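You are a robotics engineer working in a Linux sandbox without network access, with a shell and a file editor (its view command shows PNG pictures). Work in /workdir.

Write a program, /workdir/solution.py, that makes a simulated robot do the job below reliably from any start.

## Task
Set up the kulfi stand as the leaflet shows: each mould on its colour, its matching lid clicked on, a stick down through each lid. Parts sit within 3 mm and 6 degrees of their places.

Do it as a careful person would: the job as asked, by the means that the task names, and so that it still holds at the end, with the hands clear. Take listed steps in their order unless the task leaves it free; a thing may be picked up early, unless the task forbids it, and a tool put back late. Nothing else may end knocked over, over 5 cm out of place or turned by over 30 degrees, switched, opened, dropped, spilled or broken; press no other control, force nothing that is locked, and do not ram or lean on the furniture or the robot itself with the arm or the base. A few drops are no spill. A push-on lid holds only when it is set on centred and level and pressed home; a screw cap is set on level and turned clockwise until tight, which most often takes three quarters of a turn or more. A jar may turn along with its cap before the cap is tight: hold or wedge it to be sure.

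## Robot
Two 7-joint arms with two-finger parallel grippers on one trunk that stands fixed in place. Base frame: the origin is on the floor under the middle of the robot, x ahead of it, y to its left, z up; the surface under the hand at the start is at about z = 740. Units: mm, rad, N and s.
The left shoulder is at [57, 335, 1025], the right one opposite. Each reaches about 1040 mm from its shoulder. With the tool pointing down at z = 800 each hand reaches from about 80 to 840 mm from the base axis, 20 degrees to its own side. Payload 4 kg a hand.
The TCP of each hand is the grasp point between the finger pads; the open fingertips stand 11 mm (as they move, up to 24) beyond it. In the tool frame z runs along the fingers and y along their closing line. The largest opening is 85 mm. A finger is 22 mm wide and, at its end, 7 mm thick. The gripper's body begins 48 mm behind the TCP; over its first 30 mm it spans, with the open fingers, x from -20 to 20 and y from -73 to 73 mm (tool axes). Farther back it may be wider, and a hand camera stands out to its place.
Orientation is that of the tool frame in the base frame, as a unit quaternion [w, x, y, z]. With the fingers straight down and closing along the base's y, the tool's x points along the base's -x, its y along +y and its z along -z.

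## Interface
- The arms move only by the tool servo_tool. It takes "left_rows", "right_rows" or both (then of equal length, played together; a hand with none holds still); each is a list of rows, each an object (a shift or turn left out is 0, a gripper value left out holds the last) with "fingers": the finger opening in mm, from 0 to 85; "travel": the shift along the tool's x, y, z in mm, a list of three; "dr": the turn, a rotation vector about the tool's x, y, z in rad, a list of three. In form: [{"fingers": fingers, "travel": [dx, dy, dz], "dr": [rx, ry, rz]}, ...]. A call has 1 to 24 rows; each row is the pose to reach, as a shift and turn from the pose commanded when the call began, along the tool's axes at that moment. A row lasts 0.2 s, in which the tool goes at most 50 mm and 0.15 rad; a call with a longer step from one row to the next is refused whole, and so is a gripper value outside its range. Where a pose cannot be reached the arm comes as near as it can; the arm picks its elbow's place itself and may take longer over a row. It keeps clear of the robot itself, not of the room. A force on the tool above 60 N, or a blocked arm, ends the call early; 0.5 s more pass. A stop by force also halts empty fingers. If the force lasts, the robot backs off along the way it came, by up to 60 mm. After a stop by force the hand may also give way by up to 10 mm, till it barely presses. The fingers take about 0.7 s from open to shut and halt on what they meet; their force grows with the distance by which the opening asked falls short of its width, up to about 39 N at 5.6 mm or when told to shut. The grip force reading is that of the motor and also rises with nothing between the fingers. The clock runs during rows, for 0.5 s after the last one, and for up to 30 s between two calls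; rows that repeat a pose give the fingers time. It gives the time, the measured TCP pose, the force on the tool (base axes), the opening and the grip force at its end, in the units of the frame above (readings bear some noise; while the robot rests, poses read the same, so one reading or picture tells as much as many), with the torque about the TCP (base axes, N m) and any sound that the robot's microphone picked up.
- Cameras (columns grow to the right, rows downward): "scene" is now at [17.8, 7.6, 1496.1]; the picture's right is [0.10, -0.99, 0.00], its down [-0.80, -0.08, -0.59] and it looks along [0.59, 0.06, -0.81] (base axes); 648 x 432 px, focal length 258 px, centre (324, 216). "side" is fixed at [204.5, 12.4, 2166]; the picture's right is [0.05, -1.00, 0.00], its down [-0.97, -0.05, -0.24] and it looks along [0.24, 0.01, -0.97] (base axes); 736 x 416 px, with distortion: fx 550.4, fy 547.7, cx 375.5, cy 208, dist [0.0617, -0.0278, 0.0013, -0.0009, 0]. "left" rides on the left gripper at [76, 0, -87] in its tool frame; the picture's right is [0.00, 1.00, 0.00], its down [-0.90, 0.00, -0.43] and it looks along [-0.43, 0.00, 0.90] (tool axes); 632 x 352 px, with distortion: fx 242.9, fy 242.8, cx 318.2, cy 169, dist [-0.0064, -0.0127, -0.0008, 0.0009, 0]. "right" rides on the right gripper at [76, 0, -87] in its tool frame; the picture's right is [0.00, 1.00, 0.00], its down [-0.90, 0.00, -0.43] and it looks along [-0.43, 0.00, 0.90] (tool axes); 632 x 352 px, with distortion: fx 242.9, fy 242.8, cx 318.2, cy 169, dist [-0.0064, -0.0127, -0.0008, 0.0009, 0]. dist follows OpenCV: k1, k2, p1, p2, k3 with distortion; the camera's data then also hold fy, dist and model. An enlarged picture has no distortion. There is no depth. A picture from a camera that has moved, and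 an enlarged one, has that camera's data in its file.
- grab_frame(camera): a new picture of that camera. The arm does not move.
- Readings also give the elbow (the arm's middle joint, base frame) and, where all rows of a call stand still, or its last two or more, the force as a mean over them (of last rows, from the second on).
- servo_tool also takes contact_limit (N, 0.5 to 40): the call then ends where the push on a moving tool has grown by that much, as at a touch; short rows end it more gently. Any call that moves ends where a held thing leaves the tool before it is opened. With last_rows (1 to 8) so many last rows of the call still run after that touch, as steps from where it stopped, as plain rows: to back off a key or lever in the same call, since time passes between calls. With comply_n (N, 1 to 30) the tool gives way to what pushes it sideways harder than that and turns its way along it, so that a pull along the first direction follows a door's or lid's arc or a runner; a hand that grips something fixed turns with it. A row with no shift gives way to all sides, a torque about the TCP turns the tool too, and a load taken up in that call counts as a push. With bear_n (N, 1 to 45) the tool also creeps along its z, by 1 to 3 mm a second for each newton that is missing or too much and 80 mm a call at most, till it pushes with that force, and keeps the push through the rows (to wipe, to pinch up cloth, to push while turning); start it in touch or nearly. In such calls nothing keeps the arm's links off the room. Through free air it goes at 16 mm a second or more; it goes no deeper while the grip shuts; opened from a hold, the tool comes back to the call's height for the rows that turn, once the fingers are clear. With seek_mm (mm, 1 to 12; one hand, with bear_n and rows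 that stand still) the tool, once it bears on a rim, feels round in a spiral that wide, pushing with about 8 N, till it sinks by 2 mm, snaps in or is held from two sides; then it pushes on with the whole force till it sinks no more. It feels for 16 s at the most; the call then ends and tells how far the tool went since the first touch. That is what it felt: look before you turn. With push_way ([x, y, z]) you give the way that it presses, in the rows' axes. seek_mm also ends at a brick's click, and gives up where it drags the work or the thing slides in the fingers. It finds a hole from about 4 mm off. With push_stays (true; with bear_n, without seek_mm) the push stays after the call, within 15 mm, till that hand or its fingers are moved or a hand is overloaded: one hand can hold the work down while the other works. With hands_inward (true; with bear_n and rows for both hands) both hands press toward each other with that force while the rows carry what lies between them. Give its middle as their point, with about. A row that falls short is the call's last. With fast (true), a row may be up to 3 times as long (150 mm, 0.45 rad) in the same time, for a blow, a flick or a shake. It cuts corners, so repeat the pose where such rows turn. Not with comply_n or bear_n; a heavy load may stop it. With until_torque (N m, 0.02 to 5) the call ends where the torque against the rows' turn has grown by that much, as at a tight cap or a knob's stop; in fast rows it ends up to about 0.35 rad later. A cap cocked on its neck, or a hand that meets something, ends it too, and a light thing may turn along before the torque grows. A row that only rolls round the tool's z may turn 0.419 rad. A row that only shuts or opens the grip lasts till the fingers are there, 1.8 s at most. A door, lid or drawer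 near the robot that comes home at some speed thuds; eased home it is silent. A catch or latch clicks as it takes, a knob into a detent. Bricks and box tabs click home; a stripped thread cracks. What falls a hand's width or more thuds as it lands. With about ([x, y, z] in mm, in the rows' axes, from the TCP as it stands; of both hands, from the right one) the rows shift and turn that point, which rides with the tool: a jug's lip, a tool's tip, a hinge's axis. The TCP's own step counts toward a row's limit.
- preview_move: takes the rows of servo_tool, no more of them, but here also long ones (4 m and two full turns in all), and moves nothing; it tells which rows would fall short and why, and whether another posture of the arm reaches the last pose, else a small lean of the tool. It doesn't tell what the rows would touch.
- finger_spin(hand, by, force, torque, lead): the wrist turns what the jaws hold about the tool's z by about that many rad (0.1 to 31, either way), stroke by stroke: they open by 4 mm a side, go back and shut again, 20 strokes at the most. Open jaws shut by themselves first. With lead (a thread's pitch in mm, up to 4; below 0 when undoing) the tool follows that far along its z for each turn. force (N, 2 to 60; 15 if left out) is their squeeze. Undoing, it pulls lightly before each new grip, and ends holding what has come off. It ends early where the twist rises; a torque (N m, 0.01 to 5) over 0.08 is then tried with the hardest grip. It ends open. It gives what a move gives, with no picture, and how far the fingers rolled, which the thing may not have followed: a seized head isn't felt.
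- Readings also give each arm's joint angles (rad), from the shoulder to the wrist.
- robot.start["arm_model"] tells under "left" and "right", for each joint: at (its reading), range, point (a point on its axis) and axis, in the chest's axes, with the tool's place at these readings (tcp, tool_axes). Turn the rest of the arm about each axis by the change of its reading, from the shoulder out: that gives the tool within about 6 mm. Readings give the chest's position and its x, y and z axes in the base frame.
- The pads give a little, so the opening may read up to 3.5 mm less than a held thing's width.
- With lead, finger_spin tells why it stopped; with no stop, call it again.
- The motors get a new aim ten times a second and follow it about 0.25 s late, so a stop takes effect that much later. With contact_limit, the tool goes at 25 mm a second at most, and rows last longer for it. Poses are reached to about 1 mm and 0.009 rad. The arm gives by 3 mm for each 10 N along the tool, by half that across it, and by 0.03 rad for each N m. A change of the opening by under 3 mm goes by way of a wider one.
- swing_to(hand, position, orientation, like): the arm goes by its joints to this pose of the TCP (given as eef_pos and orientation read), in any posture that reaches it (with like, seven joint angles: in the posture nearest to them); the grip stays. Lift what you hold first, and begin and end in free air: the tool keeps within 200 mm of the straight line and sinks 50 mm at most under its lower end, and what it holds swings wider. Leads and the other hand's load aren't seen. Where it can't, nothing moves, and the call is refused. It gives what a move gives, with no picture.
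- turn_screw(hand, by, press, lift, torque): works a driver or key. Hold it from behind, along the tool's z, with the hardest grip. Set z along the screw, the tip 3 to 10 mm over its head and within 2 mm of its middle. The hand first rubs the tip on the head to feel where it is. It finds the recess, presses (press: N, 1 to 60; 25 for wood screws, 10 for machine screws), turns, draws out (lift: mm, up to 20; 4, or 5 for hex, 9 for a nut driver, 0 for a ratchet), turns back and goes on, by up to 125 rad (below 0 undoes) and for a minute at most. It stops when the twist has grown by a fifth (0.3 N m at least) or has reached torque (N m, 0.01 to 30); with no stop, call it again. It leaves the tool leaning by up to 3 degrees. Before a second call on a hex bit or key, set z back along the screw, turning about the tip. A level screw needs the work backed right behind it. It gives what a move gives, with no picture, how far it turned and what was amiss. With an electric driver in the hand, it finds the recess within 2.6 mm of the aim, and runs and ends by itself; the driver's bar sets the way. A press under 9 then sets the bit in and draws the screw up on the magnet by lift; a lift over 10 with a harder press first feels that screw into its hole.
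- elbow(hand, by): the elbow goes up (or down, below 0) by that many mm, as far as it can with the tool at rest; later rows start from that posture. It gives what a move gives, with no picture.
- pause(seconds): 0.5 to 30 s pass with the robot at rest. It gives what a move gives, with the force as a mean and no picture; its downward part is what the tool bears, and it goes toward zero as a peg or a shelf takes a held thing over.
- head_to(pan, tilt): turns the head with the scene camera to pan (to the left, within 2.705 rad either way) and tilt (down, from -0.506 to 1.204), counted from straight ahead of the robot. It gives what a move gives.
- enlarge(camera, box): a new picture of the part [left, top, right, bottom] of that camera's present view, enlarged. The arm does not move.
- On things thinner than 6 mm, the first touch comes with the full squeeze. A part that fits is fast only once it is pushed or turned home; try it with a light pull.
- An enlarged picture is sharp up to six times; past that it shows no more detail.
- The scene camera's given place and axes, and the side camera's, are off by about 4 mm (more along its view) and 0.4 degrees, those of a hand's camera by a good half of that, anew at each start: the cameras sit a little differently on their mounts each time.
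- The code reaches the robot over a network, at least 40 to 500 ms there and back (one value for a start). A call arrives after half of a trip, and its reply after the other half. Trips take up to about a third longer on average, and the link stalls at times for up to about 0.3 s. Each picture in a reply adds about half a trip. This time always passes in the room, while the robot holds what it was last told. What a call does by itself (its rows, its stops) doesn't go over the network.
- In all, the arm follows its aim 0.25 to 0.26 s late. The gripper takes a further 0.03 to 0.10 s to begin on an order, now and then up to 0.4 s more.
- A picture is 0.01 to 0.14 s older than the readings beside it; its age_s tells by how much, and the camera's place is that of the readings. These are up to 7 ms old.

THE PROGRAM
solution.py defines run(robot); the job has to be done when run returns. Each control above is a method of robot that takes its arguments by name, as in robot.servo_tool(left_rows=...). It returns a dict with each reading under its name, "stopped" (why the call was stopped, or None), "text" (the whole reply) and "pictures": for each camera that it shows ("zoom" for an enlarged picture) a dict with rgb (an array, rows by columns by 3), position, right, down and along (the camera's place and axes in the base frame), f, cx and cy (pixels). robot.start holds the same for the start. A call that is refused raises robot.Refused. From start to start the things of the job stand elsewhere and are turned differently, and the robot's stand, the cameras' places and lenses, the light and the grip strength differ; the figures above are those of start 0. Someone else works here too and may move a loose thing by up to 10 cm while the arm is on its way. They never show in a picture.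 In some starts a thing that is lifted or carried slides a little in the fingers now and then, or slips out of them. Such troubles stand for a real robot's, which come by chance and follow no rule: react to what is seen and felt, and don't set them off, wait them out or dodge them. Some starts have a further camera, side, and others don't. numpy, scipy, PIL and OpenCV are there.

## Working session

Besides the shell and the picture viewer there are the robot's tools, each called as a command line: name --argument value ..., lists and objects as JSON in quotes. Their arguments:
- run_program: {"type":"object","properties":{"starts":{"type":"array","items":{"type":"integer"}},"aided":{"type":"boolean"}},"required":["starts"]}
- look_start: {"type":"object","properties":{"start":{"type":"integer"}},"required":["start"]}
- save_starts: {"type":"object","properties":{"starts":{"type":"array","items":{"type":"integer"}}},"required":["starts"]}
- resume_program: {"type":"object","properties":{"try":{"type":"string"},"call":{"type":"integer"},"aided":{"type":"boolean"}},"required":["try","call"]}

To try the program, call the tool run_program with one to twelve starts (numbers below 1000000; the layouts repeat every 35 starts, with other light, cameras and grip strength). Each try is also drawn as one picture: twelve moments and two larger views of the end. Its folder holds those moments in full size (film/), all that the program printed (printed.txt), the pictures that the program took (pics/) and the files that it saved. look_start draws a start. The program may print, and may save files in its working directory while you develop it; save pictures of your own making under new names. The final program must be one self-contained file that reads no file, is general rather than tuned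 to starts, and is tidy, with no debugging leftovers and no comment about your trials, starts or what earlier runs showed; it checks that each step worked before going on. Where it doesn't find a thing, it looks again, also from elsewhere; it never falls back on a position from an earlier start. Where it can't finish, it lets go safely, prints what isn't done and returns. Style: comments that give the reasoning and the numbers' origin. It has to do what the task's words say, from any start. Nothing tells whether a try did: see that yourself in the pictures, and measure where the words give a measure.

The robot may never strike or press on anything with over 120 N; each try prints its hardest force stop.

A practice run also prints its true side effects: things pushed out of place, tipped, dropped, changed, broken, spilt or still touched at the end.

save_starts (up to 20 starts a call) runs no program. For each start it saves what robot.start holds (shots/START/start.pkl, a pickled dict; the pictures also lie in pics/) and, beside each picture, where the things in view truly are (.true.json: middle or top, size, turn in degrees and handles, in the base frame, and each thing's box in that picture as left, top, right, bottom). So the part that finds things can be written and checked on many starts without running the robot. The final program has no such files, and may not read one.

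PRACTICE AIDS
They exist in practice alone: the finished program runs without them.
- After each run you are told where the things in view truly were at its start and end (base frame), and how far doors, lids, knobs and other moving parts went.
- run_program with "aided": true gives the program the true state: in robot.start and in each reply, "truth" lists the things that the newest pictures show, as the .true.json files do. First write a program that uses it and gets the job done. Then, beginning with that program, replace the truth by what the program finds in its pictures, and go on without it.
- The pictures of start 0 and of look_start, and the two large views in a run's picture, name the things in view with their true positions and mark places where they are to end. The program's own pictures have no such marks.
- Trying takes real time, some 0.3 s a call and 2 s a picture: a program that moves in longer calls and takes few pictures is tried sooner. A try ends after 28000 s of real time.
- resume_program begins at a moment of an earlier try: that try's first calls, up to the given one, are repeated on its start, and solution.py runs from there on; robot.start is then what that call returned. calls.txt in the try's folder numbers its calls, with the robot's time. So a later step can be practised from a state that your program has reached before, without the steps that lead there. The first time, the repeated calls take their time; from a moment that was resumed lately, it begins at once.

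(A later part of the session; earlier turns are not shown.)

```bash
cd /workdir/dev; cat p3_arm.py p4_scene.py
```

```text
# ---------------------------------------------------------------------------
# Arms
# ---------------------------------------------------------------------------

UPPER_ARM, FOREARM, HAND = 421.0, 314.0, 309.5   # link lengths, from arm_model
REACH = 718.0        # shoulder to wrist; the last 17 mm would need a straight elbow
ROLL_GAP = 0.45      # rad kept from the stop of the last joint
ROW_MM, ROW_RAD = 42.0, 0.135   # a little under the limits of one row
AIM_MM, AIM_RAD = 1.0, 0.00873  # the arm's aim comes in such steps, along and about the base's axes
TOUCH_N = 3.5        # well above the 0.5 N of noise in the force


class Arm:
    """One arm. Rows count from the pose last commanded, which `aim` keeps track of."""

    def __init__(self, rig, name):
        self.rig, self.name = rig, name
        self.side = 1 if name == "left" else -1
        self.shoulder = np.array([57.0, 335.0 * self.side, 1025.0])
        self.aim = self.pose

    def reading(self, key):
        return self.rig.last[f"{self.name}_{key}"]

    @property
    def pose(self):
        w, x, y, z = self.reading("orientation")
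        return Pose(self.reading("eef_pos"), Rotation.from_quat([x, y, z, w]).as_matrix())

    @property
    def width(self):
        return float(self.reading("width"))

    @property
    def force(self):
        return np.array(self.reading("wrist_force"), float)

    def posture(self, p, R):
        """(stretch, wrist bend, wrist swivel, roll) with the elbow up, for one pose or many.

        The roll runs from 0 to 2 pi between the last joint's two stops."""
        z = R[..., 2]
        to_wrist = p - HAND * z - self.shoulder
        stretch = np.linalg.norm(to_wrist, axis=-1)
        d = np.clip(stretch, 150, UPPER_ARM + FOREARM - 0.1)[..., None]
        line = unit(to_wrist)
        hinge = unit(np.cross(UP, line))
        ahead = (UPPER_ARM ** 2 - FOREARM ** 2 + d ** 2) / (2 * d)
        elbow = ahead * line + np.sqrt(np.maximum(UPPER_ARM ** 2 - ahead ** 2, 0)) * np.cross(line, hinge)
        forearm = unit(d * line - elbow)
        bend = np.arccos(np.clip((forearm * z).sum(-1), -1, 1))
        pivot = unit(np.cross(forearm, z))
        swivel = np.arccos(np.clip((pivot * hinge).sum(-1), -1, 1))
        y = R[..., 1]
        roll = np.arctan2(-(np.cross(pivot, y) * z).sum(-1), (pivot * y).sum(-1)) % TAU
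        return stretch, bend, swivel, roll

    def reaches(self, p, R):
        """Whether poses lie well inside the joint ranges and off the straight wrist."""
        stretch, bend, swivel, roll = self.posture(p, R)
        return ((stretch < REACH) & (stretch > 290) & (bend > 0.35) & (bend < 1.9)
                & (swivel < 1.7) & (abs(roll - np.pi) < np.pi - ROLL_GAP))

    def within_reach(self, pose):
        """The pose, leaned outward just as far as the arm's length calls for."""
        about = unit(np.cross(pose.p - self.shoulder, UP))
        for lean in np.arange(0, 1.0, 0.02):
            leaned = Pose(pose.p, turn(about * lean) @ pose.R)
            if self.posture(leaned.p, leaned.R)[0] < REACH:
                break
        return leaned

    def play(self, poses, fingers=None, **options):
        """Runs through the poses, one a row. Gives the reason of a stop, or None."""
        for part in np.array_split(np.arange(len(poses)), -(-len(poses) // 24)):
            rows = []
            for k in part:
                step = self.aim.inverse() * poses[k]
                rows.append({"travel": step.p.tolist(), "dr": rotvec_of(step.R).tolist()})
                if fingers is not None:
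                    rows[-1]["fingers"] = float(fingers)
            stop = self.rig.call("servo_tool", **{f"{self.name}_rows": rows}, **options)["stopped"]
            if stop:
                # The aim has stayed on the path, about where the tool is.
                way = unit(poses[part[-1]].p - self.aim.p)
                self.aim = self.aim.shifted(way * np.dot(self.pose.p - self.aim.p, way))
                if not self.is_at(self.aim):
                    self.aim = self.pose
                return stop
            self.aim = poses[part[-1]]
        return None

    def is_at(self, goal):
        """Within what the rounding of the aim and of the joints explains."""
        return (np.linalg.norm(self.pose.p - goal.p) < 2 * AIM_MM
                and np.linalg.norm(rotvec_of(self.pose.R.T @ goal.R)) < 1.6 * AIM_RAD)

    def path(self, start, goal, step=ROW_MM):
        """Poses along a straight line, turning the way round that the last joint allows."""
        (lean0, heading0), (lean1, heading1) = lean_and_heading(start.R), lean_and_heading(goal.R)
        by = wrap(heading1 - heading0)
        if abs(by) > 0.2:
            roll_by = self.posture(goal.p, goal.R)[3] - self.posture(start.p, start.R)[3]
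            by += TAU * np.round((roll_by - by) / TAU)
        angle = abs(by) + np.linalg.norm(lean1 - lean0)
        n = max(1, int(np.ceil(max(np.linalg.norm(goal.p - start.p) / step, angle / ROW_RAD))))
        return [Pose(start.p + (goal.p - start.p) * t,
                     turn(lean0 + (lean1 - lean0) * t) @ pointing_down(heading0 + by * t))
                for t in np.arange(1, n + 1) / n]

    def go(self, goal, step=ROW_MM, fingers=None):
        """A move through free air. The last pose is repeated so that the arm comes to rest."""
        for _ in range(3):
            stop = self.play(self.path(self.aim, goal, step) + [goal], fingers)
            if stop:
                raise Trouble(f"the {self.name} arm was stopped: {stop}")
            if self.is_at(goal):
                return
            self.aim = self.pose
        if np.linalg.norm(self.pose.p - goal.p) > 5 or angle_between(self.pose.axis, goal.axis) > 0.04:
            raise Trouble(f"the {self.name} arm does not get to {goal.p.round()}")

    def settle(self, goal, point):
        """Brings a point (tool frame) as near to its place in the goal as the rounded aim allows.

        Corrections come in whole steps: smaller ones would only flip the rounding to and fro."""
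        def whole(error, step):
            return step * np.trunc(error / step + 0.4 * np.sign(error))

        for _ in range(3):
            here = self.pose
            spin = whole(rotvec_of(goal.R @ here.R.T), AIM_RAD)
            shift = whole((goal(point) - here(point) - np.cross(spin, here.R @ point)) * [1, 1, 0], AIM_MM)
            if not spin.any() and not shift.any():
                return
            if self.play([Pose(self.aim.p + shift, turn(spin) @ self.aim.R)] * 2):
                raise Trouble(f"the {self.name} arm was stopped while lining up")

    def sink(self, z, limit=TOUCH_N, step=4.0):
        """Straight down until the tool is at height z or feels a touch. Tells whether it touched."""
        drop = self.pose.p[2] - z
        if drop < 0.5:
            return False
        n = int(np.ceil(drop / step))
        stop = self.play([self.aim.raised(-drop * (k + 1) / n) for k in range(n)], contact_limit=limit)
        if stop and "as much as was asked" not in stop:
            raise Trouble(f"the {self.name} arm was stopped: {stop}")
        return bool(stop)

    def grip(self, opening):
        """Sets the fingers and waits for them (0.7 s, and up to 0.5 s before they begin)."""
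        self.rig.call("servo_tool", **{f"{self.name}_rows": [{"fingers": float(opening)}] * 4})

    @property
    def rest(self):
        """Out to the side: clear of the other arm and of the scene camera's view of the work."""
        return Pose([330, 560 * self.side, 1060], pointing_down(2.2 * self.side))

    def take_rest_posture(self):
        """Brings the joints into the elbow-up posture that posture() reckons with."""
        x, y, z, w = Rotation.from_matrix(self.rest.R).as_quat()
        self.rig.call("swing_to", hand=self.name, position=self.rest.p.tolist(), orientation=[w, x, y, z],
                      like=[-0.69, 0.1, 0.0, 1.7, 0.0, 1.35, 1.63])
        self.aim = self.rest if self.is_at(self.rest) else self.pose


def tip_depth(width):
    """How far the fingertips stand beyond the TCP: they swing on links 57 mm long."""
    return np.sqrt(57.1 ** 2 - (width / 2 - 5) ** 2) - 32.1


def finger_blocks(width):
    tip, y = tip_depth(width), width / 2
    return [np.concatenate([box((-11, 11), (side * y, side * (y + thick)), (tip - back,))
                            for back, thick in ((0, 7.5), (14, 9), (37, 17))]) for side in (1, -1)]


def link_blocks(width):
    tip, y = tip_depth(width), width / 2
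    return [np.r_[box((-20, 20), (side * y, side * (y + 24)), (tip - 37,)),
                  box((-20, 20), (side * (y + 31),), (tip - 50,)),
                  box((-20, 20), (side * min(5, y), side * max(64, y + 31)), (-78,))] for side in (1, -1)]


PALM = box((-22, 22), (-35, 35), (-62, -80))
WRIST_BLOCKS = [lathe((-78, 42), (-HAND - 50, 55), n=12),
                box((20, 100), (-22, 22), (-72, -125)),     # the hand camera on its bracket
                box((0, 85), (-50, 50), (-140, -200))]      # the housing above it


class Rig:
    """The robot: its latest readings, its arms and its cameras."""

    def __init__(self, robot):
        self.robot, self.last, self.heard = robot, dict(robot.start), ""
        self.arms = {name: Arm(self, name) for name in ("left", "right")}
        self.cameras = {name: Camera() for name in ("scene", "left", "right")}
        self.frames = {name: View(robot.start["pictures"][name], self.cameras[name]) for name in self.cameras}
        self.mounts = {name: arm.pose.inverse() * self.frames[name].given for name, arm in self.arms.items()}

    def call(self, control, **arguments):
        try:
            reply = getattr(self.robot, control)(**arguments)
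        except self.robot.Refused as refusal:
            raise Trouble(f"{control} was refused: {refusal}") from None
        self.last.update(reply)
        self.heard += str(reply.get("heard", ""))
        return reply

    def shoot(self, name, around=None):
        """A new picture: the whole one, or enlarged to what the points `around` take up."""
        frame, arm = self.frames[name], self.arms.get(name)
        if arm:
            frame.given = arm.pose * self.mounts[name]
        if around is None:
            picture = self.call("grab_frame", camera=name)["pictures"][name]
            self.frames[name] = View(picture, self.cameras[name])
        else:
            uv = frame.project(around)
            half = frame.size / 2 * np.clip((np.ptp(uv, axis=0) / frame.size).max() * 1.1, 1 / 6, 0.99)
            middle = np.clip((uv.min(0) + uv.max(0)) / 2, half, frame.size - half)
            edges = [int(v) for v in np.r_[middle - half, middle + half]]
            picture = self.call("enlarge", camera=name, box=edges)["pictures"]["zoom"]
        view = View(picture, self.cameras[name])
        if arm:
            for block in finger_blocks(arm.width) + link_blocks(arm.width) + [PALM]:
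                view.paint(view.hidden, arm.pose(block), 1, 1.0)
        return view


# ---------------------------------------------------------------------------
# The table and what stands on it
# ---------------------------------------------------------------------------

OFF_MM, OFF_RAD = 2.3, np.radians(4.5)   # the task's 3 mm and 6 degrees, less the error of measuring


class Relief:
    """Heights of what stands on the table, on a grid of 2 mm."""
    CELL, CORNER, SIZE = 2.0, np.array([0.0, -1000.0]), (650, 1000)

    def __init__(self, blocks):
        height = np.full(self.SIZE, TABLE, np.float32)
        for block in sorted(blocks, key=lambda block: block[:, 2].max()):
            cells = ((block[:, :2] - self.CORNER) / self.CELL).round().astype(np.int32)
            cv2.fillConvexPoly(height, cv2.convexHull(cells[:, ::-1].copy()), float(block[:, 2].max()))
        self._grown = {0: height}

    def under(self, points, margin=0):
        """The greatest height within `margin` mm of each point."""
        if margin not in self._grown:
            size = 2 * int(margin / self.CELL) + 1
            disc = cv2.getStructuringElement(cv2.MORPH_ELLIPSE, (size, size))
            self._grown[margin] = cv2.dilate(self._grown[0], disc)
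        cells = ((points[..., :2] - self.CORNER) / self.CELL).round().astype(int)
        cells = np.clip(cells, 0, np.subtract(self.SIZE, 1))
        return self._grown[margin][cells[..., 0], cells[..., 1]]

    def lift(self, points, margin):
        """How far the points must rise to be above all that; below 0 if they have room to spare."""
        return float((self.under(points, margin) - points[..., 2]).max())


class Thing:
    """pose is where it was last seen, or None. A part has a seat on the stand, and is done when in it."""

    def __init__(self, name, shape, seat=None, base=None):
        self.name, self.shape, self.seat = name, shape, seat
        self.base = base      # the part that has to be in place before it
        self.socket = None    # y of the socket that a stick is taken to stand in
        self.pose, self.done, self.failures = None, False, 0

    def blocks(self):
        return [] if self.pose is None else [self.pose(block) for block in self.shape.blocks]

    @property
    def middle(self):
        return self.pose(self.shape.middle)


def lying(heading, slope, height):
    """A round thing on its side, its axis rising by slope, its foot's middle at that height."""
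    return along([0, 0, height], turn(heading * UP) @ [np.cos(slope), 0, np.sin(slope)])


def tipped(pose, about, rotvec):
    """The pose, turned about a point of its own."""
    R = turn(rotvec) @ pose.R
    return Pose(pose(about) - R @ about, R)


class Scene:
    # Reaches of a fit (mm): they start at the likely error of the guess and end near a pixel's size.
    FROM_AFAR, FROM_NEAR, FINE = (9, 6, 4, 2.5, 2), (8, 5, 3, 1.5, 0.8, 0.6), (3, 1.5, 0.8, 0.6)

    def __init__(self):
        self.stand, self.leaflet = Thing("stand", Stand()), Thing("leaflet", Leaflet())
        self.boards = [Thing("board with sockets", Board(SOCKET_X, SOCKET_R, SOCKET_H)),
                       Thing("board with rings", Board(BOARD_RING_X, BOARD_RING_R, BOARD_RING_H))]
        self.holder = Thing("holder", Holder(), Pose([0, 0, POST_H + HOLDER_T]))
        self.moulds, self.lids, self.sticks = [], [], []
        for colour, x, socket in zip(COLOURS, SEATS, BOARD_ROW):
            self.moulds.append(Thing(f"{colour} mould", Mould(colour), Pose([x, 0, 0]), self.holder))
            self.lids.append(Thing(f"{colour} lid", Lid(colour), Pose([x, 0, LID_SEAT]), self.moulds[-1]))
            self.sticks.append(Thing(f"stick for the {colour} mould", Stick(), Pose([x, 0, STICK_SEAT]), self.lids[-1]))
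            self.sticks[-1].socket = socket
        self.steps = [[self.holder], self.moulds, self.lids, self.sticks]   # as the leaflet numbers them
        self.parts = sum(self.steps, [])
        self.things = [self.stand, self.leaflet] + self.boards + self.parts

    def home(self, part):
        return self.stand.pose * part.seat

    def relief(self, but=()):
        return Relief([block for thing in self.things if thing not in but for block in thing.blocks()])

    def ground(self, point, margin=0.0):
        """Height of the table or board under a point, or within the margin of it."""
        on_board = any((abs(board.pose.inverse()(point)[:2]) < [BOARD_W + margin, BOARD_L + margin]).all()
                       for board in self.boards if board.pose)
        return TABLE + BOARD_T * on_board

    def move_stand(self, pose):
        """What is already on the stand goes with it."""
        for part in self.parts:
            if part.done:
                part.pose = pose * self.stand.pose.inverse() * part.pose
        self.stand.pose = pose

    def measure(self, thing, guess, views, reaches, slack=FREE, axes=np.eye(3), calibrate=None):
        """Fits a thing to the pictures, leaving out what other things hide. Flat bases hide nothing."""
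        blocks = [block for other in self.things if other is not thing
                  for block in other.blocks()[other is self.stand or other in self.boards:]]
        for view in views:
            view.screen(blocks, guess(thing.shape.body), 1.0)
        result = fit(thing.shape, guess, views, reaches, slack, axes, calibrate)
        for view in views:
            view.screens = []
        return result

    def ways_to_rest(self, thing):
        """The ways in which a thing may rest, and the grid (mm) to try them on."""
        half_way = TABLE + BOARD_T / 2   # between the table and the boards
        headings = np.arange(0, TAU, TAU / 48)
        if thing is self.stand:
            return [level([0, 0, TABLE + STAND_T], yaw) for yaw in headings], 8
        if thing is self.leaflet:
            return [level([0, 0, TABLE], yaw) for yaw in np.arange(-0.36, 0.37, 0.06)], 10
        if thing in self.boards:
            # Sockets and rings are on the sides that face each other: x points to the robot's right.
            return [level([0, 0, TABLE + BOARD_T], -yaw) for yaw in headings[4:21]], 14
        if thing is self.holder:
            return [level([0, 0, half_way + HOLDER_T], yaw) for yaw in headings[:24]], 6
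        if thing in self.moulds:
            return [level([0, 0, half_way])] + [lying(h, MOULD_SLOPE, half_way + MOULD_FOOT_R) for h in headings[::2]], 5
        if thing in self.lids:
            return [level([0, 0, half_way])], 4
        return [lying(h, 0, half_way + STICK_R) for h in np.arange(0, np.pi, np.pi / 60)], 3

    def grounded(self, thing, pose):
        """One camera tells heights badly, so a thing is put down on what lies under it."""
        middle = pose(thing.shape.middle)
        if thing in self.lids:   # across a board's edge it leans
            return level([*middle[:2], (self.ground(middle) + self.ground(middle, LID_R)) / 2])
        if thing is self.holder:
            return level([*middle[:2], self.ground(middle) + HOLDER_T], pose.yaw)
        if pose.tilt < np.pi / 4:
            return level([*middle[:2], self.ground(middle)])
        slope, radius = (MOULD_SLOPE, MOULD_FOOT_R) if thing in self.moulds else (0, STICK_R)
        rest = lying(np.arctan2(pose.axis[1], pose.axis[0]), slope, self.ground(middle) + radius)
        return rest.shifted((middle - rest(thing.shape.middle)) * [1, 1, 0])

    def find_near(self, thing, guess, views):
        """Fits a thing that rests about as guessed."""
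        if thing not in self.parts:
            return self.measure(thing, guess, views, (15, 12) + self.FROM_AFAR, FLAT)
        rough = self.measure(thing, guess, views, self.FROM_AFAR[:3], (30, 30, 3, 0.03, 0.03, 0.5))
        lean = 0.15 if thing in self.lids else 0.02
        return self.measure(thing, self.grounded(thing, rough.pose), views, self.FROM_AFAR[1:],
                            (30, 30, 0.7, lean, lean, 0.5))

    def measure_closely(self, part, view):
        """Fits a loose part to a hand camera's close-up."""
        if part in self.sticks:   # its sides say nothing of how far along it is
            slack = (9, 9, 0.5, 0.02, 0.02, 0.1) if part.pose.tilt < np.pi / 4 else (9, 9, 1, 0.05, 0.05, 0.2)
            return self.measure(part, part.pose, [view], self.FROM_NEAR, slack)
        found = self.measure(part, part.pose, [view], self.FROM_NEAR, (30, 30, 5, 0.2, 0.2, 0.5))
        if part in self.lids and (found.support < 0.85 or found.pose.tilt > 0.06):
            # A leaning lid has the outline of one that leans the other way; only its collar differs.
            flat = level(found.pose(Lid.middle) - Lid.middle)
            guesses = [flat] + [tipped(flat, Lid.middle, lean) for lean in circle(0.3, 0, n=6)]
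            fits = [self.measure(part, guess, [view], self.FROM_NEAR[1:], (9, 9, 5, 0.15, 0.15, 0.5)) for guess in guesses]
            found = max([found] + fits, key=lambda f: f.support)
        return found

    def judge(self, part, views):
        """Measures a part that was set in its seat, and notes whether it is in place."""
        home = self.home(part)
        slack = (4, 4, 0.5, 0.03, 0.03, 0.1) if part in self.sticks else (4, 4, 2, 0.05, 0.05, 0.05)
        found = self.measure(part, part.pose, views, self.FROM_NEAR[1:], slack)
        part.pose = found.pose
        spin = abs(np.sin(part.pose.yaw - home.yaw)) if part is self.holder else 0
        part.done = (found.good() and np.linalg.norm(part.middle - home(part.shape.middle)) < OFF_MM
                     and max(part.pose.tilt, spin) < OFF_RAD)
        return part.done

    def shows_stranger(self, view, point):
        """Whether a patch of a part's colour lies near the point where no known thing is."""
        near = np.zeros_like(view.hidden)
        view.paint(near, circle(100, TABLE + BOARD_T, n=16) + point * [1, 1, 0], 1)
        view.paint(near, self.stand.pose(Stand.body), 0, 6.0)
        for colour in COLOURS:
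            patch = ((view.shade("deep " + colour) > 0.5) & (near > view.hidden)).astype(np.uint8)
            for block in self.showing(colour, [thing for thing in self.things if thing.pose]):
                view.paint(patch, block, 0, 9.0)
            if patch.sum() / view.scale(point) ** 2 > 500:   # a quarter of a lid, in square mm
                return True
        return False

    def locate(self, thing, views, known):
        """Looks for a thing where it was, and then all over the table. Gives its pose, or None.

        known: the things that have been found in these pictures already."""
        shape = thing.shape

        def taken(pose):
            return any(type(other.shape) is type(shape) and other.shape.material == shape.material
                       and np.linalg.norm(other.middle - pose(shape.middle)) < 12 for other in known)

        def best_of(guesses):
            fits = [self.find_near(thing, guess, views) for guess in guesses]
            fits = [f for f in fits if f.good() and not taken(f.pose)]
            # An upright mould has nearly the outline of one that lies pointing away, and is likelier.
            return max(fits, key=lambda f: f.support + f.fill - 0.05 * f.pose.tilt).pose if fits else None

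        if thing.socket is not None and self.boards[0].pose:
            # From afar the sticks hide one another; the close look before the grip decides.
            return level(self.boards[0].pose([SOCKET_X, thing.socket, 0]))
        found = best_of([thing.pose]) if thing.pose else None
        if found:
            return found
        spots = []
        for view in views:
            shades = {material: view.shade(material).copy() for material, _ in shape.cores()}
            for material, shade in shades.items():
                for block in self.showing(material, known):
                    view.paint(shade, block, 0.3, 3.0)
            spots += hunt(shape, view, shades, *self.ways_to_rest(thing))
        guesses = []
        for _, spot in sorted(spots, key=lambda item: -item[0]):
            if len(guesses) < 5 and all(abs(spot(shape.body) - other(shape.body)).max() > 25 for other in guesses):
                guesses.append(spot)
        if thing in self.moulds and guesses:
            guesses += [spot for _, spot in sorted(spots, key=lambda item: -item[0]) if spot.tilt == 0][:1]
        return best_of(guesses)

    def showing(self, material, known):
        """Blocks of those known things that could be taken for this material."""
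        for other in known:
            if other is self.stand and material in COLOURS:
                x = SEATS[COLOURS.index(material)]
                yield other.pose(box((x - STRIPE_W, x + STRIPE_W), (-STRIPE_L, STRIPE_L), (0, RING_H)))
            elif other is self.leaflet or (other is self.stand and material in ("white", "paper")):
                yield other.pose(other.shape.body)
            elif other.shape.material == material:
                yield other.pose(other.shape.body)

    def survey(self, views, things):
        """Brings these things' poses up to date. Gives those that the pictures don't show."""
        known, missing = [thing for thing in self.things if thing.pose and thing not in things], []
        for thing in things:
            pose = self.locate(thing, views, known)
            if not pose:
                missing.append(thing)
                continue
            known.append(thing)
            if thing is not self.stand or not thing.pose:
                thing.pose = pose
            elif abs(pose(thing.shape.body) - thing.pose(thing.shape.body)).max() > 8:
                self.move_stand(pose)   # short of that, the hand cameras know better
            if thing is self.boards[1] and self.boards[0].pose and self.boards[0].pose.p[1] < pose.p[1]:
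                self.boards[0].pose, thing.pose = pose, self.boards[0].pose
        return missing
```

```bash
cd /workdir/dev; cat p5_plan.py p9_dev.py
```

```text
# ---------------------------------------------------------------------------
# Choosing a grip
# ---------------------------------------------------------------------------

def sprinkle(blocks, spacing):
    """The corners of blocks, and points about `spacing` apart on their edges and diagonals."""
    points = []
    for block in blocks:
        t = np.linspace(0, 1, int(np.ptp(block, axis=0).max() / spacing) + 2)[:, None, None, None]
        points.append((block[:, None] * t + block[None] * (1 - t)).reshape(-1, 3))
    points = np.concatenate(points)
    return np.concatenate(blocks + [points[np.unique((points / spacing).round(), axis=0, return_index=True)[1]]])


@lru_cache(maxsize=None)
def hand_points(narrow, wide):
    """Points of the fingers, and of the rest of the hand, as it opens from narrow to wide."""
    fingers = [block for width in np.linspace(narrow, wide, 3) for block in finger_blocks(width)]
    return sprinkle(fingers, 4), sprinkle(link_blocks(narrow) + link_blocks(wide) + [PALM] + WRIST_BLOCKS, 12)


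class Handling:
    """How a kind of part is gripped and set in. Every part is gripped across its z axis.

    width      between the fingers
    grip_at    height on the part of the point that is gripped
    depths     how far the fingertips may reach beyond that point, the best first
    shifts     how far that point may lie off the middle of the pads
    leans      angles (degrees) between part and fingers; above 0 its foot is toward the hand camera
    spins      number of turns about its axis that leave the part the same
    sight      the hand camera's distance for a close look
    lift       the rise that frees it where it is picked up
    entry      the rise above its seat at which it is clear of the stand
    aside      where it waits (tool's x and y) so that the camera sees its seat beside it
    proud      it has gone in when it stops at most this far above its seat"""
    shifts, spins, lift = (0,), 36, 15.0

    @property
    def opening(self):
        return self.width + 16

    @property
    def release(self):
        return self.width + 10

    def holds(self):
        """(cost, pose of the part in the tool's frame), the cheapest first."""
        holds = []
        for lean in self.leans:
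            R = turn([0, np.radians(lean), 0]) @ pointing_down(0)
            for rank, depth in enumerate(self.depths):
                for shift in self.shifts:
                    # Leaning away from the camera, a long part hides behind the fingers.
                    cost = 0.04 * abs(lean) + 0.04 * max(0, -lean - 8) + 0.4 * rank + 0.05 * abs(shift)
                    grip = np.array([shift, 0, tip_depth(self.width) - depth])
                    holds.append((cost, Pose(grip - R @ (self.grip_at * UP), R)))
        return sorted(holds, key=lambda hold: hold[0])


class HolderHandling(Handling):
    width, grip_at, depths, leans, spins = 2 * HOLDER_W, 0.0, (2.2, 1.0), (0, 5, -5), 2
    sight, entry, aside, proud = 300.0, PIN_TOP - POST_H + 4, (0, 85), 3.0


class MouldHandling(Handling):
    """By the straight band at its mouth: the cone below would squeeze out of the fingers."""
    width, grip_at, depths, leans = 2 * MOULD_R, (MOULD_CONE_H + MOULD_H) / 2, (14, 9), range(-30, 66, 5)
    sight, entry, aside, proud = 215.0, POST_H + 2 * HOLDER_T + 6, (0, 0), 2.5


class LidHandling(Handling):
    width, grip_at, depths, leans = 2 * LID_R, LID_H / 2, (4.2, 3, 1.5, 0, -1.5), range(-36, 37, 4)
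    shifts = (0, 5, -5)
    sight, entry, aside, proud = 175.0, MOULD_H - LID_SEAT + 4, (-36, 0), 5.0


class StickHandling(Handling):
    width, grip_at, depths, leans = 2 * STICK_R, STICK_LENGTH - 17, (13,), range(-12, 37, 4)
    lift = SOCKET_H + 8
    sight, entry, aside, proud = 210.0, LID_SEAT + COLLAR_TOP - STICK_SEAT + 4, (-12, 0), 4.0


HANDLINGS = {Holder: HolderHandling(), Mould: MouldHandling(), Lid: LidHandling(), Stick: StickHandling()}


def handling_of(part):
    return HANDLINGS[type(part.shape)]


def best_tool_pose(arm, handling, hold, pose, rise, opening, relief, like=None):
    """Of the tool poses that have the held part at this pose, the one with the most room.

    It must be in reach there and `rise` mm higher. Gives (cost, tool pose); (inf, None) if there is none."""
    spun = pose.R @ turn(np.arange(handling.spins)[:, None] * TAU / handling.spins * UP)
    tool = hold.inverse()
    R, p = spun @ tool.R, pose.p + spun @ tool.p
    usable = arm.reaches(p, R) & arm.reaches(p + rise * UP, R) & (R[:, 2, 2] < -0.35)
    if not usable.any():
        return np.inf, None
    R, p = R[usable], p[usable]
    fingers, body = (points @ R.transpose(0, 2, 1) + p[:, None] for points in hand_points(handling.width, opening))

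    def room(points, margin):
        return (points[..., 2] - relief.under(points, margin)).min(1)

    stretch, _, _, roll = arm.posture(p, R)
    cost = (0.01 * np.maximum(stretch - 650, 0) + 0.3 * (roll / np.pi - 1) ** 2
            + 5 * abs(R[:, 2, 1])   # fingers that close on a slope sweep sideways as they come down
            + sum(1.0 * (room(fingers, margin) < 1.2) for margin in (4, 8, 14))
            + sum(0.7 * (room(body, margin) < 10) for margin in (16, 30)))
    if like is not None:
        cost += 0.25 * np.arccos(np.clip((np.einsum("ij,nij->n", like, R) - 1) / 2, -1, 1))
    cost[(room(fingers, 2) < 1.2) | (room(body, 8) < 6)] = np.inf
    k = cost.argmin()
    return (cost[k], Pose(p[k], R[k])) if np.isfinite(cost[k]) else (np.inf, None)


class Grip:
    """An arm's hold on a part: `hold` is the part's pose in the tool's frame."""

    def __init__(self, arm, part, hold, pick, rise, cost):
        self.arm, self.part, self.hold, self.pick, self.rise, self.cost = arm, part, hold, pick, rise, cost
        self.handling = handling_of(part)


def relief_for(scene, part):
    """What the hand must keep off while it holds this part. The fingers pass close by a lid's own mould."""
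    return scene.relief([part, part.base] if part in scene.lids else [part])


def plan_grip(scene, arms, part, present=None):
    """The best grip that both takes the part from where it is and sets it in its seat, or None.

    present: the arm that is over the part already, and is therefore preferred as it stands."""
    handling, home, best = handling_of(part), scene.home(part), None
    at_home = np.linalg.norm((part.pose.p - home.p)[:2]) < 25 and part.pose.p[2] > home.p[2] - 5
    rise = handling.entry if at_home else handling.lift
    around_pick = relief_for(scene, part) if at_home else scene.relief([part])
    around_seat = relief_for(scene, part)
    for own_cost, hold in handling.holds():
        if best and own_cost >= best.cost:
            break
        for arm in arms:
            cost, pick = best_tool_pose(arm, handling, hold, part.pose, rise + 10, handling.opening, around_pick,
                                        arm.aim.R if arm is present else None)
            if pick:
                cost += own_cost + 1.5 * (present not in (None, arm))
                cost += best_tool_pose(arm, handling, hold, home, handling.entry + 8, handling.release, around_seat)[0]
                if cost < (best.cost if best else np.inf):
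                    best = Grip(arm, part, hold, pick, rise, cost)
    return best


# ======================= DEV ONLY =======================
import pickle, traceback, time
np.set_printoptions(precision=1, suppress=True, linewidth=200)
_LOG = open('log.txt', 'w'); _J = []; _SHOTS = []; _N = [0]
def _log(*a): print('[%d t%.0f]' % (_N[0], _J[0].rig.last.get('time_s', 0)), *a, file=_LOG, flush=True)
def _wrap(cls, name, after):
    f = getattr(cls, name)
    def g(self, *a, **k):
        r = f(self, *a, **k); after(self, r, *a, **k); return r
    setattr(cls, name, g)
def _called(self, r, control, **k):
    _N[0] += 1
    if r.get('heard') or (r.get('stopped') and 'as much as' not in r['stopped']): _log('  !!', control, r.get('stopped'), r.get('heard'))
_wrap(Rig, 'call', _called)
def _played(self, r, poses, *a, **k):
    if len(poses) == 2 and not k and abs(poses[0].p - poses[1].p).max() == 0 and self.force[2] > 2.5: _log('   press', self.pose.p, 'aim', self.aim.p, 'F', self.force)
    elif not r and not k and not self.is_at(poses[-1]): _log('   short', self.pose.p - poses[-1].p, np.degrees(rotvec_of(self.pose.R @ poses[-1].R.T)), 'rows', len(poses), 'post %.0f %.2f %.2f %.2f' % self.posture(self.pose.p, self.pose.R))
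_wrap(Arm, 'play', _played)
def _shot(self, v, name, around=None):
    v.n = _N[0]; v.name = name; v.fits = []; v.truth = self.last.get('truth')
    v.tool = self.arms[name].pose if name in self.arms else None
    _SHOTS.append(dict(n=v.n, name=name, hidden=cv2.imencode('.png', v.hidden)[1], fits=v.fits, table=v.camera.table, error=v.camera.error, truth=v.truth, tool=v.tool and (v.tool.p, v.tool.R), width=v.tool and self.arms[name].width))
_wrap(Rig, 'shoot', _shot)
def _measured(self, r, thing, guess, views, *a, **k):
    for v in views: v.fits.append((thing.name, guess.p, guess.R, r.pose.p, r.pose.R, r.support, r.fill, v.camera.error.copy()))
    if views[0].name != 'scene':
        m = thing.shape.middle
        _log('    fit', views[0].n, thing.name, r.pose(m), 'd', r.pose(m) - guess(m), 'tilt %.1f sup %.2f fill %.2f n %d' % (np.degrees(r.pose.tilt), r.support, r.fill, r.seen))
_wrap(Scene, 'measure', _measured)
_wrap(Arm, 'sink', lambda self, r, z, **k: _log('  sink to %.1f at %.1f touched %s' % (z, self.pose.p[2], r), 'F', self.force))
_wrap(Arm, 'grip', lambda self, r, o: _log('  grip', o, '->', self.width, 'F', self.force))
_wrap(Arm, 'settle', lambda self, r, goal, point: _log('  settle err', self.pose(point) - goal(point), np.degrees(rotvec_of(self.pose.R @ goal.R.T))))
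_wrap(Job, 'press_home', lambda self, r, arm: _log('  pressed', r, arm.pose.p[2], arm.force))
_wrap(Job, 'fetch', lambda self, r, part: _log('FETCHED', part.name, self.held.arm.name, 'lean %.0f cost %.1f' % (np.degrees(np.arcsin(-self.held.hold.axis[0])), self.held.cost)))
_wrap(Job, 'measure_load', lambda self, r, v: _log('  in hand', self.held.hold(self.held.handling.grip_at * UP), 'lean %.1f %.1f' % tuple(np.degrees(np.arcsin(-self.held.hold.axis[:2])))))
_wrap(Scene, 'judge', lambda self, r, part, views: _log('JUDGED', part.name, r, part.middle - self.home(part)(part.shape.middle), 'tilt %.1f' % np.degrees(part.pose.tilt)))
_wrap(Scene, 'survey', lambda self, r, views, things: _log('SURVEY', views[0].n, 'missing', [t.name for t in r], [(t.name[:9], *t.middle.round().astype(int).tolist(), round(np.degrees(t.pose.tilt))) for t in things if t.pose and t not in r and t.socket is None]))
_print = print
def print(*a, **k):
    _print(*a, **k)
    if 'file' not in k: _log('PRINT', *a)
_init = Job.__init__
def _i(self, robot): _J.append(self); _init(self, robot)
Job.__init__ = _i
_run = run
def run(robot):
    t0 = time.time()
    try: _run(robot)
    finally:
        _print('calls', _N[0], 'pics', len(_SHOTS), 'real %.0f cpu %.0f' % (time.time() - t0, time.process_time()))
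        pickle.dump(_SHOTS, open('fits.pkl', 'wb'))
```

```bash
cd /workdir/dev; cat p6_job.py
```

```text
# ---------------------------------------------------------------------------
# The job
# ---------------------------------------------------------------------------

CARRY_OVER = TABLE + BOARD_T + MOULD_H + 15   # clears a mould wherever someone may have put it
PRESS_N = 16.0      # a lid clicks at about 10 N; the fingers begin to slide on it at 24 N
TRIES = 3           # for each part
# Shifts (x, y in mm, turn in rad) for further goes at a seat: one step of the arm's aim each way.
NUDGES = [(0, 0, 0), (0, 0, 0), (0, 1, 0), (0, -1, 0), (1, 0, 0), (-1, 0, 0), (0, 0, AIM_RAD), (0, 0, -AIM_RAD)]


class Job:
    def __init__(self, robot):
        self.rig, self.scene = Rig(robot), Scene()
        self.arms = list(self.rig.arms.values())
        self.held = None   # the Grip on the part that is in a hand

    # -- Moving about --------------------------------------------------------

    def points_of(self, arm, opening=None):
        """Points of the hand and of what it holds, in the tool's frame."""
        widths = sorted(round(width) for width in (arm.width, opening or arm.width))
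        points = list(hand_points(*widths))
        if self.held and self.held.arm is arm:
            points.append(self.held.hold(sprinkle(self.held.part.shape.blocks, 6)))
        return np.concatenate(points)

    def obstacles(self):
        return self.scene.relief([self.held.part] if self.held else [])

    def clear_of_things(self, arm, pose, opening=None, gap=8):
        """The pose, raised until hand and load are above everything, and leaned into reach."""
        points, relief = self.points_of(arm, opening), self.obstacles()
        for _ in range(4):
            pose = arm.within_reach(pose)
            pose = pose.raised(max(0.0, relief.lift(pose(points), gap) + gap))
        return pose

    def travel(self, arm, goal, opening=None):
        """Up as far as things call for, across, and straight down."""
        points, relief, start = self.points_of(arm, opening), self.obstacles(), arm.aim
        far = (np.linalg.norm((goal.p - start.p)[:2]) > 100
               or np.linalg.norm(rotvec_of(start.R.T @ goal.R)) > 0.6)
        # Fast moves cut corners and lag, so long ones get more room.
        margin, gap, floor = (24, 18, CARRY_OVER) if far else (6, 3, TABLE)
        height = 0.0
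        for _ in range(4):
            up, over = (arm.within_reach(end.raised(height - end.p[2])) if height > end.p[2] + 0.5 else end
                        for end in (start, goal))
            for pose in [up] + arm.path(up, over, 15):
                short = max(relief.lift(pose(points), margin) + gap, floor - pose(points)[:, 2].min())
                if short > 0:
                    height = max(height, pose.p[2] + short + 1)
        if up is not start:
            arm.go(up)
        arm.go(over, fingers=opening)
        if over is not goal:
            arm.go(goal, step=30)

    def park(self, arm):
        if not arm.is_at(arm.rest):
            self.travel(arm, arm.rest)

    def give_way_to(self, arm):
        """Only one arm is over the table at a time."""
        for other in self.arms:
            if other is not arm:
                self.park(other)

    def face(self, arm, point, R, distance, opening=None):
        """Brings the hand camera this far from a point, looking straight at it, with about these tool axes."""
        ahead = self.rig.mounts[arm.name](distance * UP)
        for _ in range(3):
            pose = arm.within_reach(Pose(point - R @ ahead, R))
            R = pose.R
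        self.give_way_to(arm)
        self.travel(arm, self.clear_of_things(arm, pose, opening, 14), opening)

    def face_from(self, arm, point, roll, distance, lean=0.0):
        """As face(), with the last joint at about this roll, and the fingers leaning away from the robot."""
        outward = unit((point - arm.shoulder) * [1, 1, 0])
        R = turn(lean * np.cross(outward, UP)) @ pointing_down(np.arctan2(outward[1], outward[0]) + roll)
        self.face(arm, point, R, distance, None if self.held else 85)

    def nearest_arm(self, point):
        return min(self.arms, key=lambda arm: np.linalg.norm(point - arm.shoulder))

    # -- Looking -------------------------------------------------------------

    def overview(self):
        """The scene camera's whole picture and three enlarged parts, with the arms out of the way."""
        for arm in self.arms:
            self.park(arm)
        self.follow_load()
        views = [self.rig.shoot("scene")]
        if views[0].camera.table is None:
            views[0].learn_table()
        return views + [self.rig.shoot("scene", box((580,), (y - 340, y + 340), (TABLE,))) for y in (-300, 0, 300)]

    def survey(self, needed=(), views=None):
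        """Finds all that is still loose. For needed things that don't show, the hand cameras search the table."""
        scene = self.scene
        loose = [thing for thing in scene.things if not thing.done and not (self.held and thing is self.held.part)]
        missing = scene.survey(views or self.overview(), loose)
        for thing in missing:
            if thing in scene.parts:
                thing.pose = None
        for y, x in itertools.product((-330, 0, 330), (480, 740)):
            if not any(thing in missing for thing in needed):
                return
            spot = np.array([x, y, TABLE])
            arm = self.nearest_arm(spot)
            self.face_from(arm, spot, np.pi / 2 * (2 - arm.side), 400)
            view = self.rig.shoot(arm.name)
            if view.camera.table is None:
                view.learn_table()
            missing = scene.survey([view], missing)

    def calibrate(self, arm):
        """A camera's mounting error turns with the hand and the stand doesn't: three views part the two."""
        scene, camera, views = self.scene, self.rig.cameras[arm.name], []
        for roll, lean in [(1.3, 0), (np.pi, 0.45), (4.9, 0)][::arm.side]:
            self.face_from(arm, scene.stand.pose.p, roll, 280, lean)
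            views.append(self.rig.shoot(arm.name, scene.stand.pose(lathe((0, 165), n=16))))
        views[0].learn_table()
        camera.error = np.zeros(6)
        found = scene.measure(scene.stand, scene.stand.pose, views, (9, 6, 4, 2, 1, 1), FLAT,
                              calibrate=(camera, (3, 3, 3, 0.006, 0.006, 0.006)))   # as the cameras are specified
        if found.support < 0.75:
            raise Trouble(f"the {arm.name} camera does not see the stand where it was")
        scene.stand.pose = found.pose

    def prepare(self):
        """Finds the things and learns the cameras' errors from the stand."""
        scene = self.scene
        for arm in self.arms:
            arm.take_rest_posture()
        self.rig.call("head_to", pan=0.0, tilt=0.9)
        views = self.overview()
        self.survey([scene.stand], views)
        if not scene.stand.pose:
            raise Trouble("the stand is not to be seen")
        for arm in self.arms[::-1]:
            self.calibrate(arm)
        # The stand's place is now known better than the scene camera's own.
        scene.measure(scene.stand, scene.stand.pose, views[1:], (9, 6, 4, 2.5, 2), (0.3, 0.3, 0.01, 1e-4, 1e-4, 0.002),
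                      calibrate=(self.rig.cameras["scene"], (4, 4, 6, 0.007, 0.007, 0.007)))
        self.survey(views=views)

    def look_closely(self, arm, part):
        """Measures a loose part, and what is near it, from the hand that is over it."""
        scene = self.scene
        wide = self.rig.shoot(arm.name)
        around = part.pose(part.shape.body)
        close = self.rig.shoot(arm.name, np.r_[around - 14, around + 14])
        found = scene.measure_closely(part, close)
        if not found.good():
            part.socket = None if part.failures else part.socket
            raise Trouble(f"the {part.name} is not where it was")
        part.pose = found.pose
        for other in scene.moulds + scene.lids:
            if other is not part and other.pose and not other.done and np.linalg.norm(other.middle - part.middle) < 130:
                found = scene.find_near(other, other.pose, [wide])
                if found.good():
                    other.pose = found.pose
        if part.failures < 2 and scene.shows_stranger(wide, part.middle):
            raise Trouble(f"something new has come near the {part.name}")

    def follow_load(self):
        """Notes where the held part is now, or that the fingers have lost it."""
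        if self.held:
            arm, part = self.held.arm, self.held.part
            part.pose = arm.pose * self.held.hold
            # The pads give by up to 3.5 mm.
            if abs(arm.width - self.held.handling.width) > min(4.5, 0.6 * self.held.handling.width):
                part.pose, self.held = None, None

    def measure_load(self, view):
        """The fingers centre a part between them; in their plane it may slide and pivot."""
        arm, part = self.held.arm, self.held.part
        self.follow_load()
        if not self.held:
            raise Trouble(f"the {part.name} has slipped out")
        grip_point, fits = part.pose.inverse()(arm.pose(tip_depth(arm.width) * UP - 8 * UP)), []
        for pivot in (0, 0.15, -0.15, 0.35, -0.35):
            guess = tipped(part.pose, grip_point, pivot * arm.pose.R[:, 1])
            fits.append(self.scene.measure(part, guess, [view], Scene.FROM_NEAR, (4, 0.7, 3, 0.02, 0.15, 0.02), arm.pose.R))
            if fits[-1].support > 0.8:
                break
        found = max(fits, key=lambda f: f.support)
        if not found.good():
            raise Trouble(f"the {part.name} does not sit in the fingers as it did")
        part.pose, self.held.hold = found.pose, arm.pose.inverse() * found.pose

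    def measure_stand(self, view):
        scene = self.scene
        found = scene.measure(scene.stand, scene.stand.pose, [view], (5,) + Scene.FINE, (2, 2, 0.02, 1e-4, 1e-4, 0.01))
        if not found.good():
            raise Trouble("the stand is not where it was")
        scene.move_stand(found.pose)

    def measure_seat(self, part, view):
        """The pose that the part is to get: by the stand, or by the mouth of the part that takes it."""
        scene, base = self.scene, part.base
        if part not in scene.lids + scene.sticks:
            self.measure_stand(view)
            return scene.home(part)
        found = scene.measure(base, base.pose, [view], (5,) + Scene.FINE, (3, 3, 0.3, 0.015, 0.015, 0.1))
        if not found.good():
            raise Trouble(f"the {base.name} is not where it was")
        base.pose = found.pose
        opening = base.pose((MOULD_H if part in scene.lids else COLLAR_TOP) * UP)
        return Pose([*opening[:2], scene.home(part).p[2]], scene.stand.pose.R)

    def check(self, arm, part):
        """Looks whether a part that was let go sits in its place."""
        scene = self.scene
        home = scene.home(part)
        top = home(part.shape.body).mean(0)
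        self.face(arm, top, arm.aim.R, handling_of(part).sight + 25, 85)
        view = self.rig.shoot(arm.name, np.r_[home(part.shape.body), lathe((0, 60), n=8, at=[*home.p[:2], scene.stand.pose.p[2]])])
        self.measure_stand(view)
        if not scene.judge(part, [view]):
            raise Trouble(f"the {part.name} does not sit right")

    # -- Handling ------------------------------------------------------------

    def fetch(self, part):
        """Looks at a part from near by, plans the grip on what is seen, and lifts it."""
        scene, handling, seen_by = self.scene, handling_of(part), None
        for _ in range(3):
            grip = plan_grip(scene, self.arms, part, seen_by)
            if not grip:
                raise Trouble(f"there is no way to grip the {part.name}")
            arm = grip.arm
            if arm is seen_by:
                break
            self.face(arm, part.middle, grip.pick.R, handling.sight, 85)
            self.look_closely(arm, part)
            seen_by = arm
        else:
            raise Trouble(f"neither arm suits the {part.name}")
        points = np.concatenate(hand_points(handling.width, handling.opening))
        above = max(10.0, scene.relief().lift(grip.pick(points), 8) + 6)
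        self.travel(arm, arm.within_reach(grip.pick.raised(above + 8)), handling.opening)
        arm.go(grip.pick.raised(above))
        if arm.sink(grip.pick.p[2]):
            if arm.pose.p[2] > grip.pick.p[2] + 2:
                raise Trouble(f"the fingers met something on their way to the {part.name}")
            arm.go(arm.aim.raised(2))
        arm.grip(0)
        self.held, part.socket, part.done = grip, None, False
        self.follow_load()
        if not self.held:
            arm.grip(min(85, max(handling.opening, arm.width + 10)))
            raise Trouble(f"the fingers closed badly on the {part.name}")
        arm.go(arm.aim.raised(grip.rise), step=10)

    def line_up(self):
        """Waits by the seat and measures part and seat in one picture, so that the errors of
        arm and camera cancel. Gives the tool pose that has the part in its seat."""
        scene, grip = self.scene, self.held
        arm, part, handling = grip.arm, grip.part, grip.handling

        def tool_for(seat, like):
            _, pose = best_tool_pose(arm, handling, grip.hold, seat, handling.entry + 3, handling.release,
                                     relief_for(scene, part), like)
            if not pose:
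                raise Trouble(f"the {part.name} cannot be set in as it is held")
            return pose

        goal = tool_for(scene.home(part), arm.aim.R)
        across = pointing_down(lean_and_heading(goal.R)[1]) @ [*handling.aside, 0]
        self.give_way_to(arm)
        self.travel(arm, self.clear_of_things(arm, goal.raised(handling.entry + 10).shifted(across)))
        if part in scene.lids + scene.sticks:
            wanted = part.base.pose(part.base.shape.body[part.base.shape.body[:, 2] > 0])
        else:
            wanted = scene.stand.pose(box((max(-110, part.seat.p[0] - 110), min(110, part.seat.p[0] + 110)), (-45, 45), (0,)))
        view = self.rig.shoot(arm.name, np.r_[(arm.pose * grip.hold)(part.shape.body), wanted])
        self.measure_load(view)
        return tool_for(self.measure_seat(part, view), arm.aim.R)

    def press_home(self, arm):
        """Presses the lid on, 5 N at a time (the arm gives 3 mm for 10 N). Tells whether it clicked."""
        start = arm.aim
        for _ in range(8):
            if arm.force[2] > PRESS_N:
                break
            if arm.play([arm.aim.raised(-1.5)] * 2):
                raise Trouble("the arm was stopped while pressing a lid on")
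        arm.play([arm.aim.raised(min(0.3 * arm.force[2], start.p[2] - arm.aim.p[2]))] * 2)
        return "snap" in self.rig.heard or "click" in self.rig.heard

    def deliver(self):
        """Sets the held part in its seat and lets go."""
        grip = self.held
        arm, part, handling = grip.arm, grip.part, grip.handling
        for x, y, spin in NUDGES:
            goal = self.line_up()
            goal = Pose(goal.p + self.scene.stand.pose.R @ [x, y, 0], turn(spin * UP) @ goal.R)
            above = goal.raised(handling.entry)
            self.travel(arm, above.raised(6))
            arm.go(above)
            arm.settle(above, grip.hold.p)
            self.rig.heard = ""
            arm.sink(goal.p[2] - 3)
            if arm.pose.p[2] - goal.p[2] < handling.proud and (part not in self.scene.lids or self.press_home(arm)):
                break
            arm.go(arm.aim.raised(above.p[2] + 4 - arm.aim.p[2]), step=8)
        else:
            raise Trouble(f"the {part.name} does not go into its seat")
        self.let_go()
        self.check(arm, part)

    def let_go(self):
        arm, part, handling = self.held.arm, self.held.part, self.held.handling
        part.pose, self.held = arm.pose * self.held.hold, None
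        arm.grip(handling.release)
        fingers, _ = hand_points(handling.width, handling.release)
        arm.go(arm.aim.raised(max(10.0, part.pose(part.shape.body)[:, 2].max() + 6 - arm.pose(fingers)[:, 2].min())), step=12)

    # -- The order of things -------------------------------------------------

    def next_part(self):
        """The easiest of the parts that the leaflet's order allows; None when all are in place."""
        scene = self.scene
        if self.held:
            return self.held.part
        todo = next((todo for todo in ([part for part in step if not part.done] for step in scene.steps) if todo), None)
        if not todo:
            return None

        def difficulty(part):
            grip = part.pose and plan_grip(scene, self.arms, part)
            # A lying part takes a leaning hand, which has most room while the stand is still empty.
            return part.failures + (grip.cost - 5 * (part.pose.tilt > np.pi / 4) if grip else 50)

        return min(todo, key=difficulty)

    def recover(self):
        """After a trouble: up and out of the way, and a fresh look at the table."""
        self.follow_load()
        for arm in self.arms:
            if not arm.is_at(arm.aim):
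                arm.aim = arm.pose
        self.survey()

    def work(self):
        self.prepare()
        while True:
            part = self.next_part()
            if not part or any(other.failures >= TRIES for other in self.scene.parts):
                break
            try:
                if not part.pose:
                    self.survey([part])
                if not part.pose:
                    raise Trouble(f"the {part.name} is not to be seen")
                if not self.held:
                    self.fetch(part)
                self.deliver()
            except Trouble as trouble:
                print(f"{str(trouble)[0].upper()}{str(trouble)[1:]}.")
                part.failures += 1
                self.recover()
        for arm in self.arms:
            self.park(arm)


def run(robot):
    job = Job(robot)
    job.work()
    print("Not done:", [part.name for part in job.scene.parts if not part.done])
```

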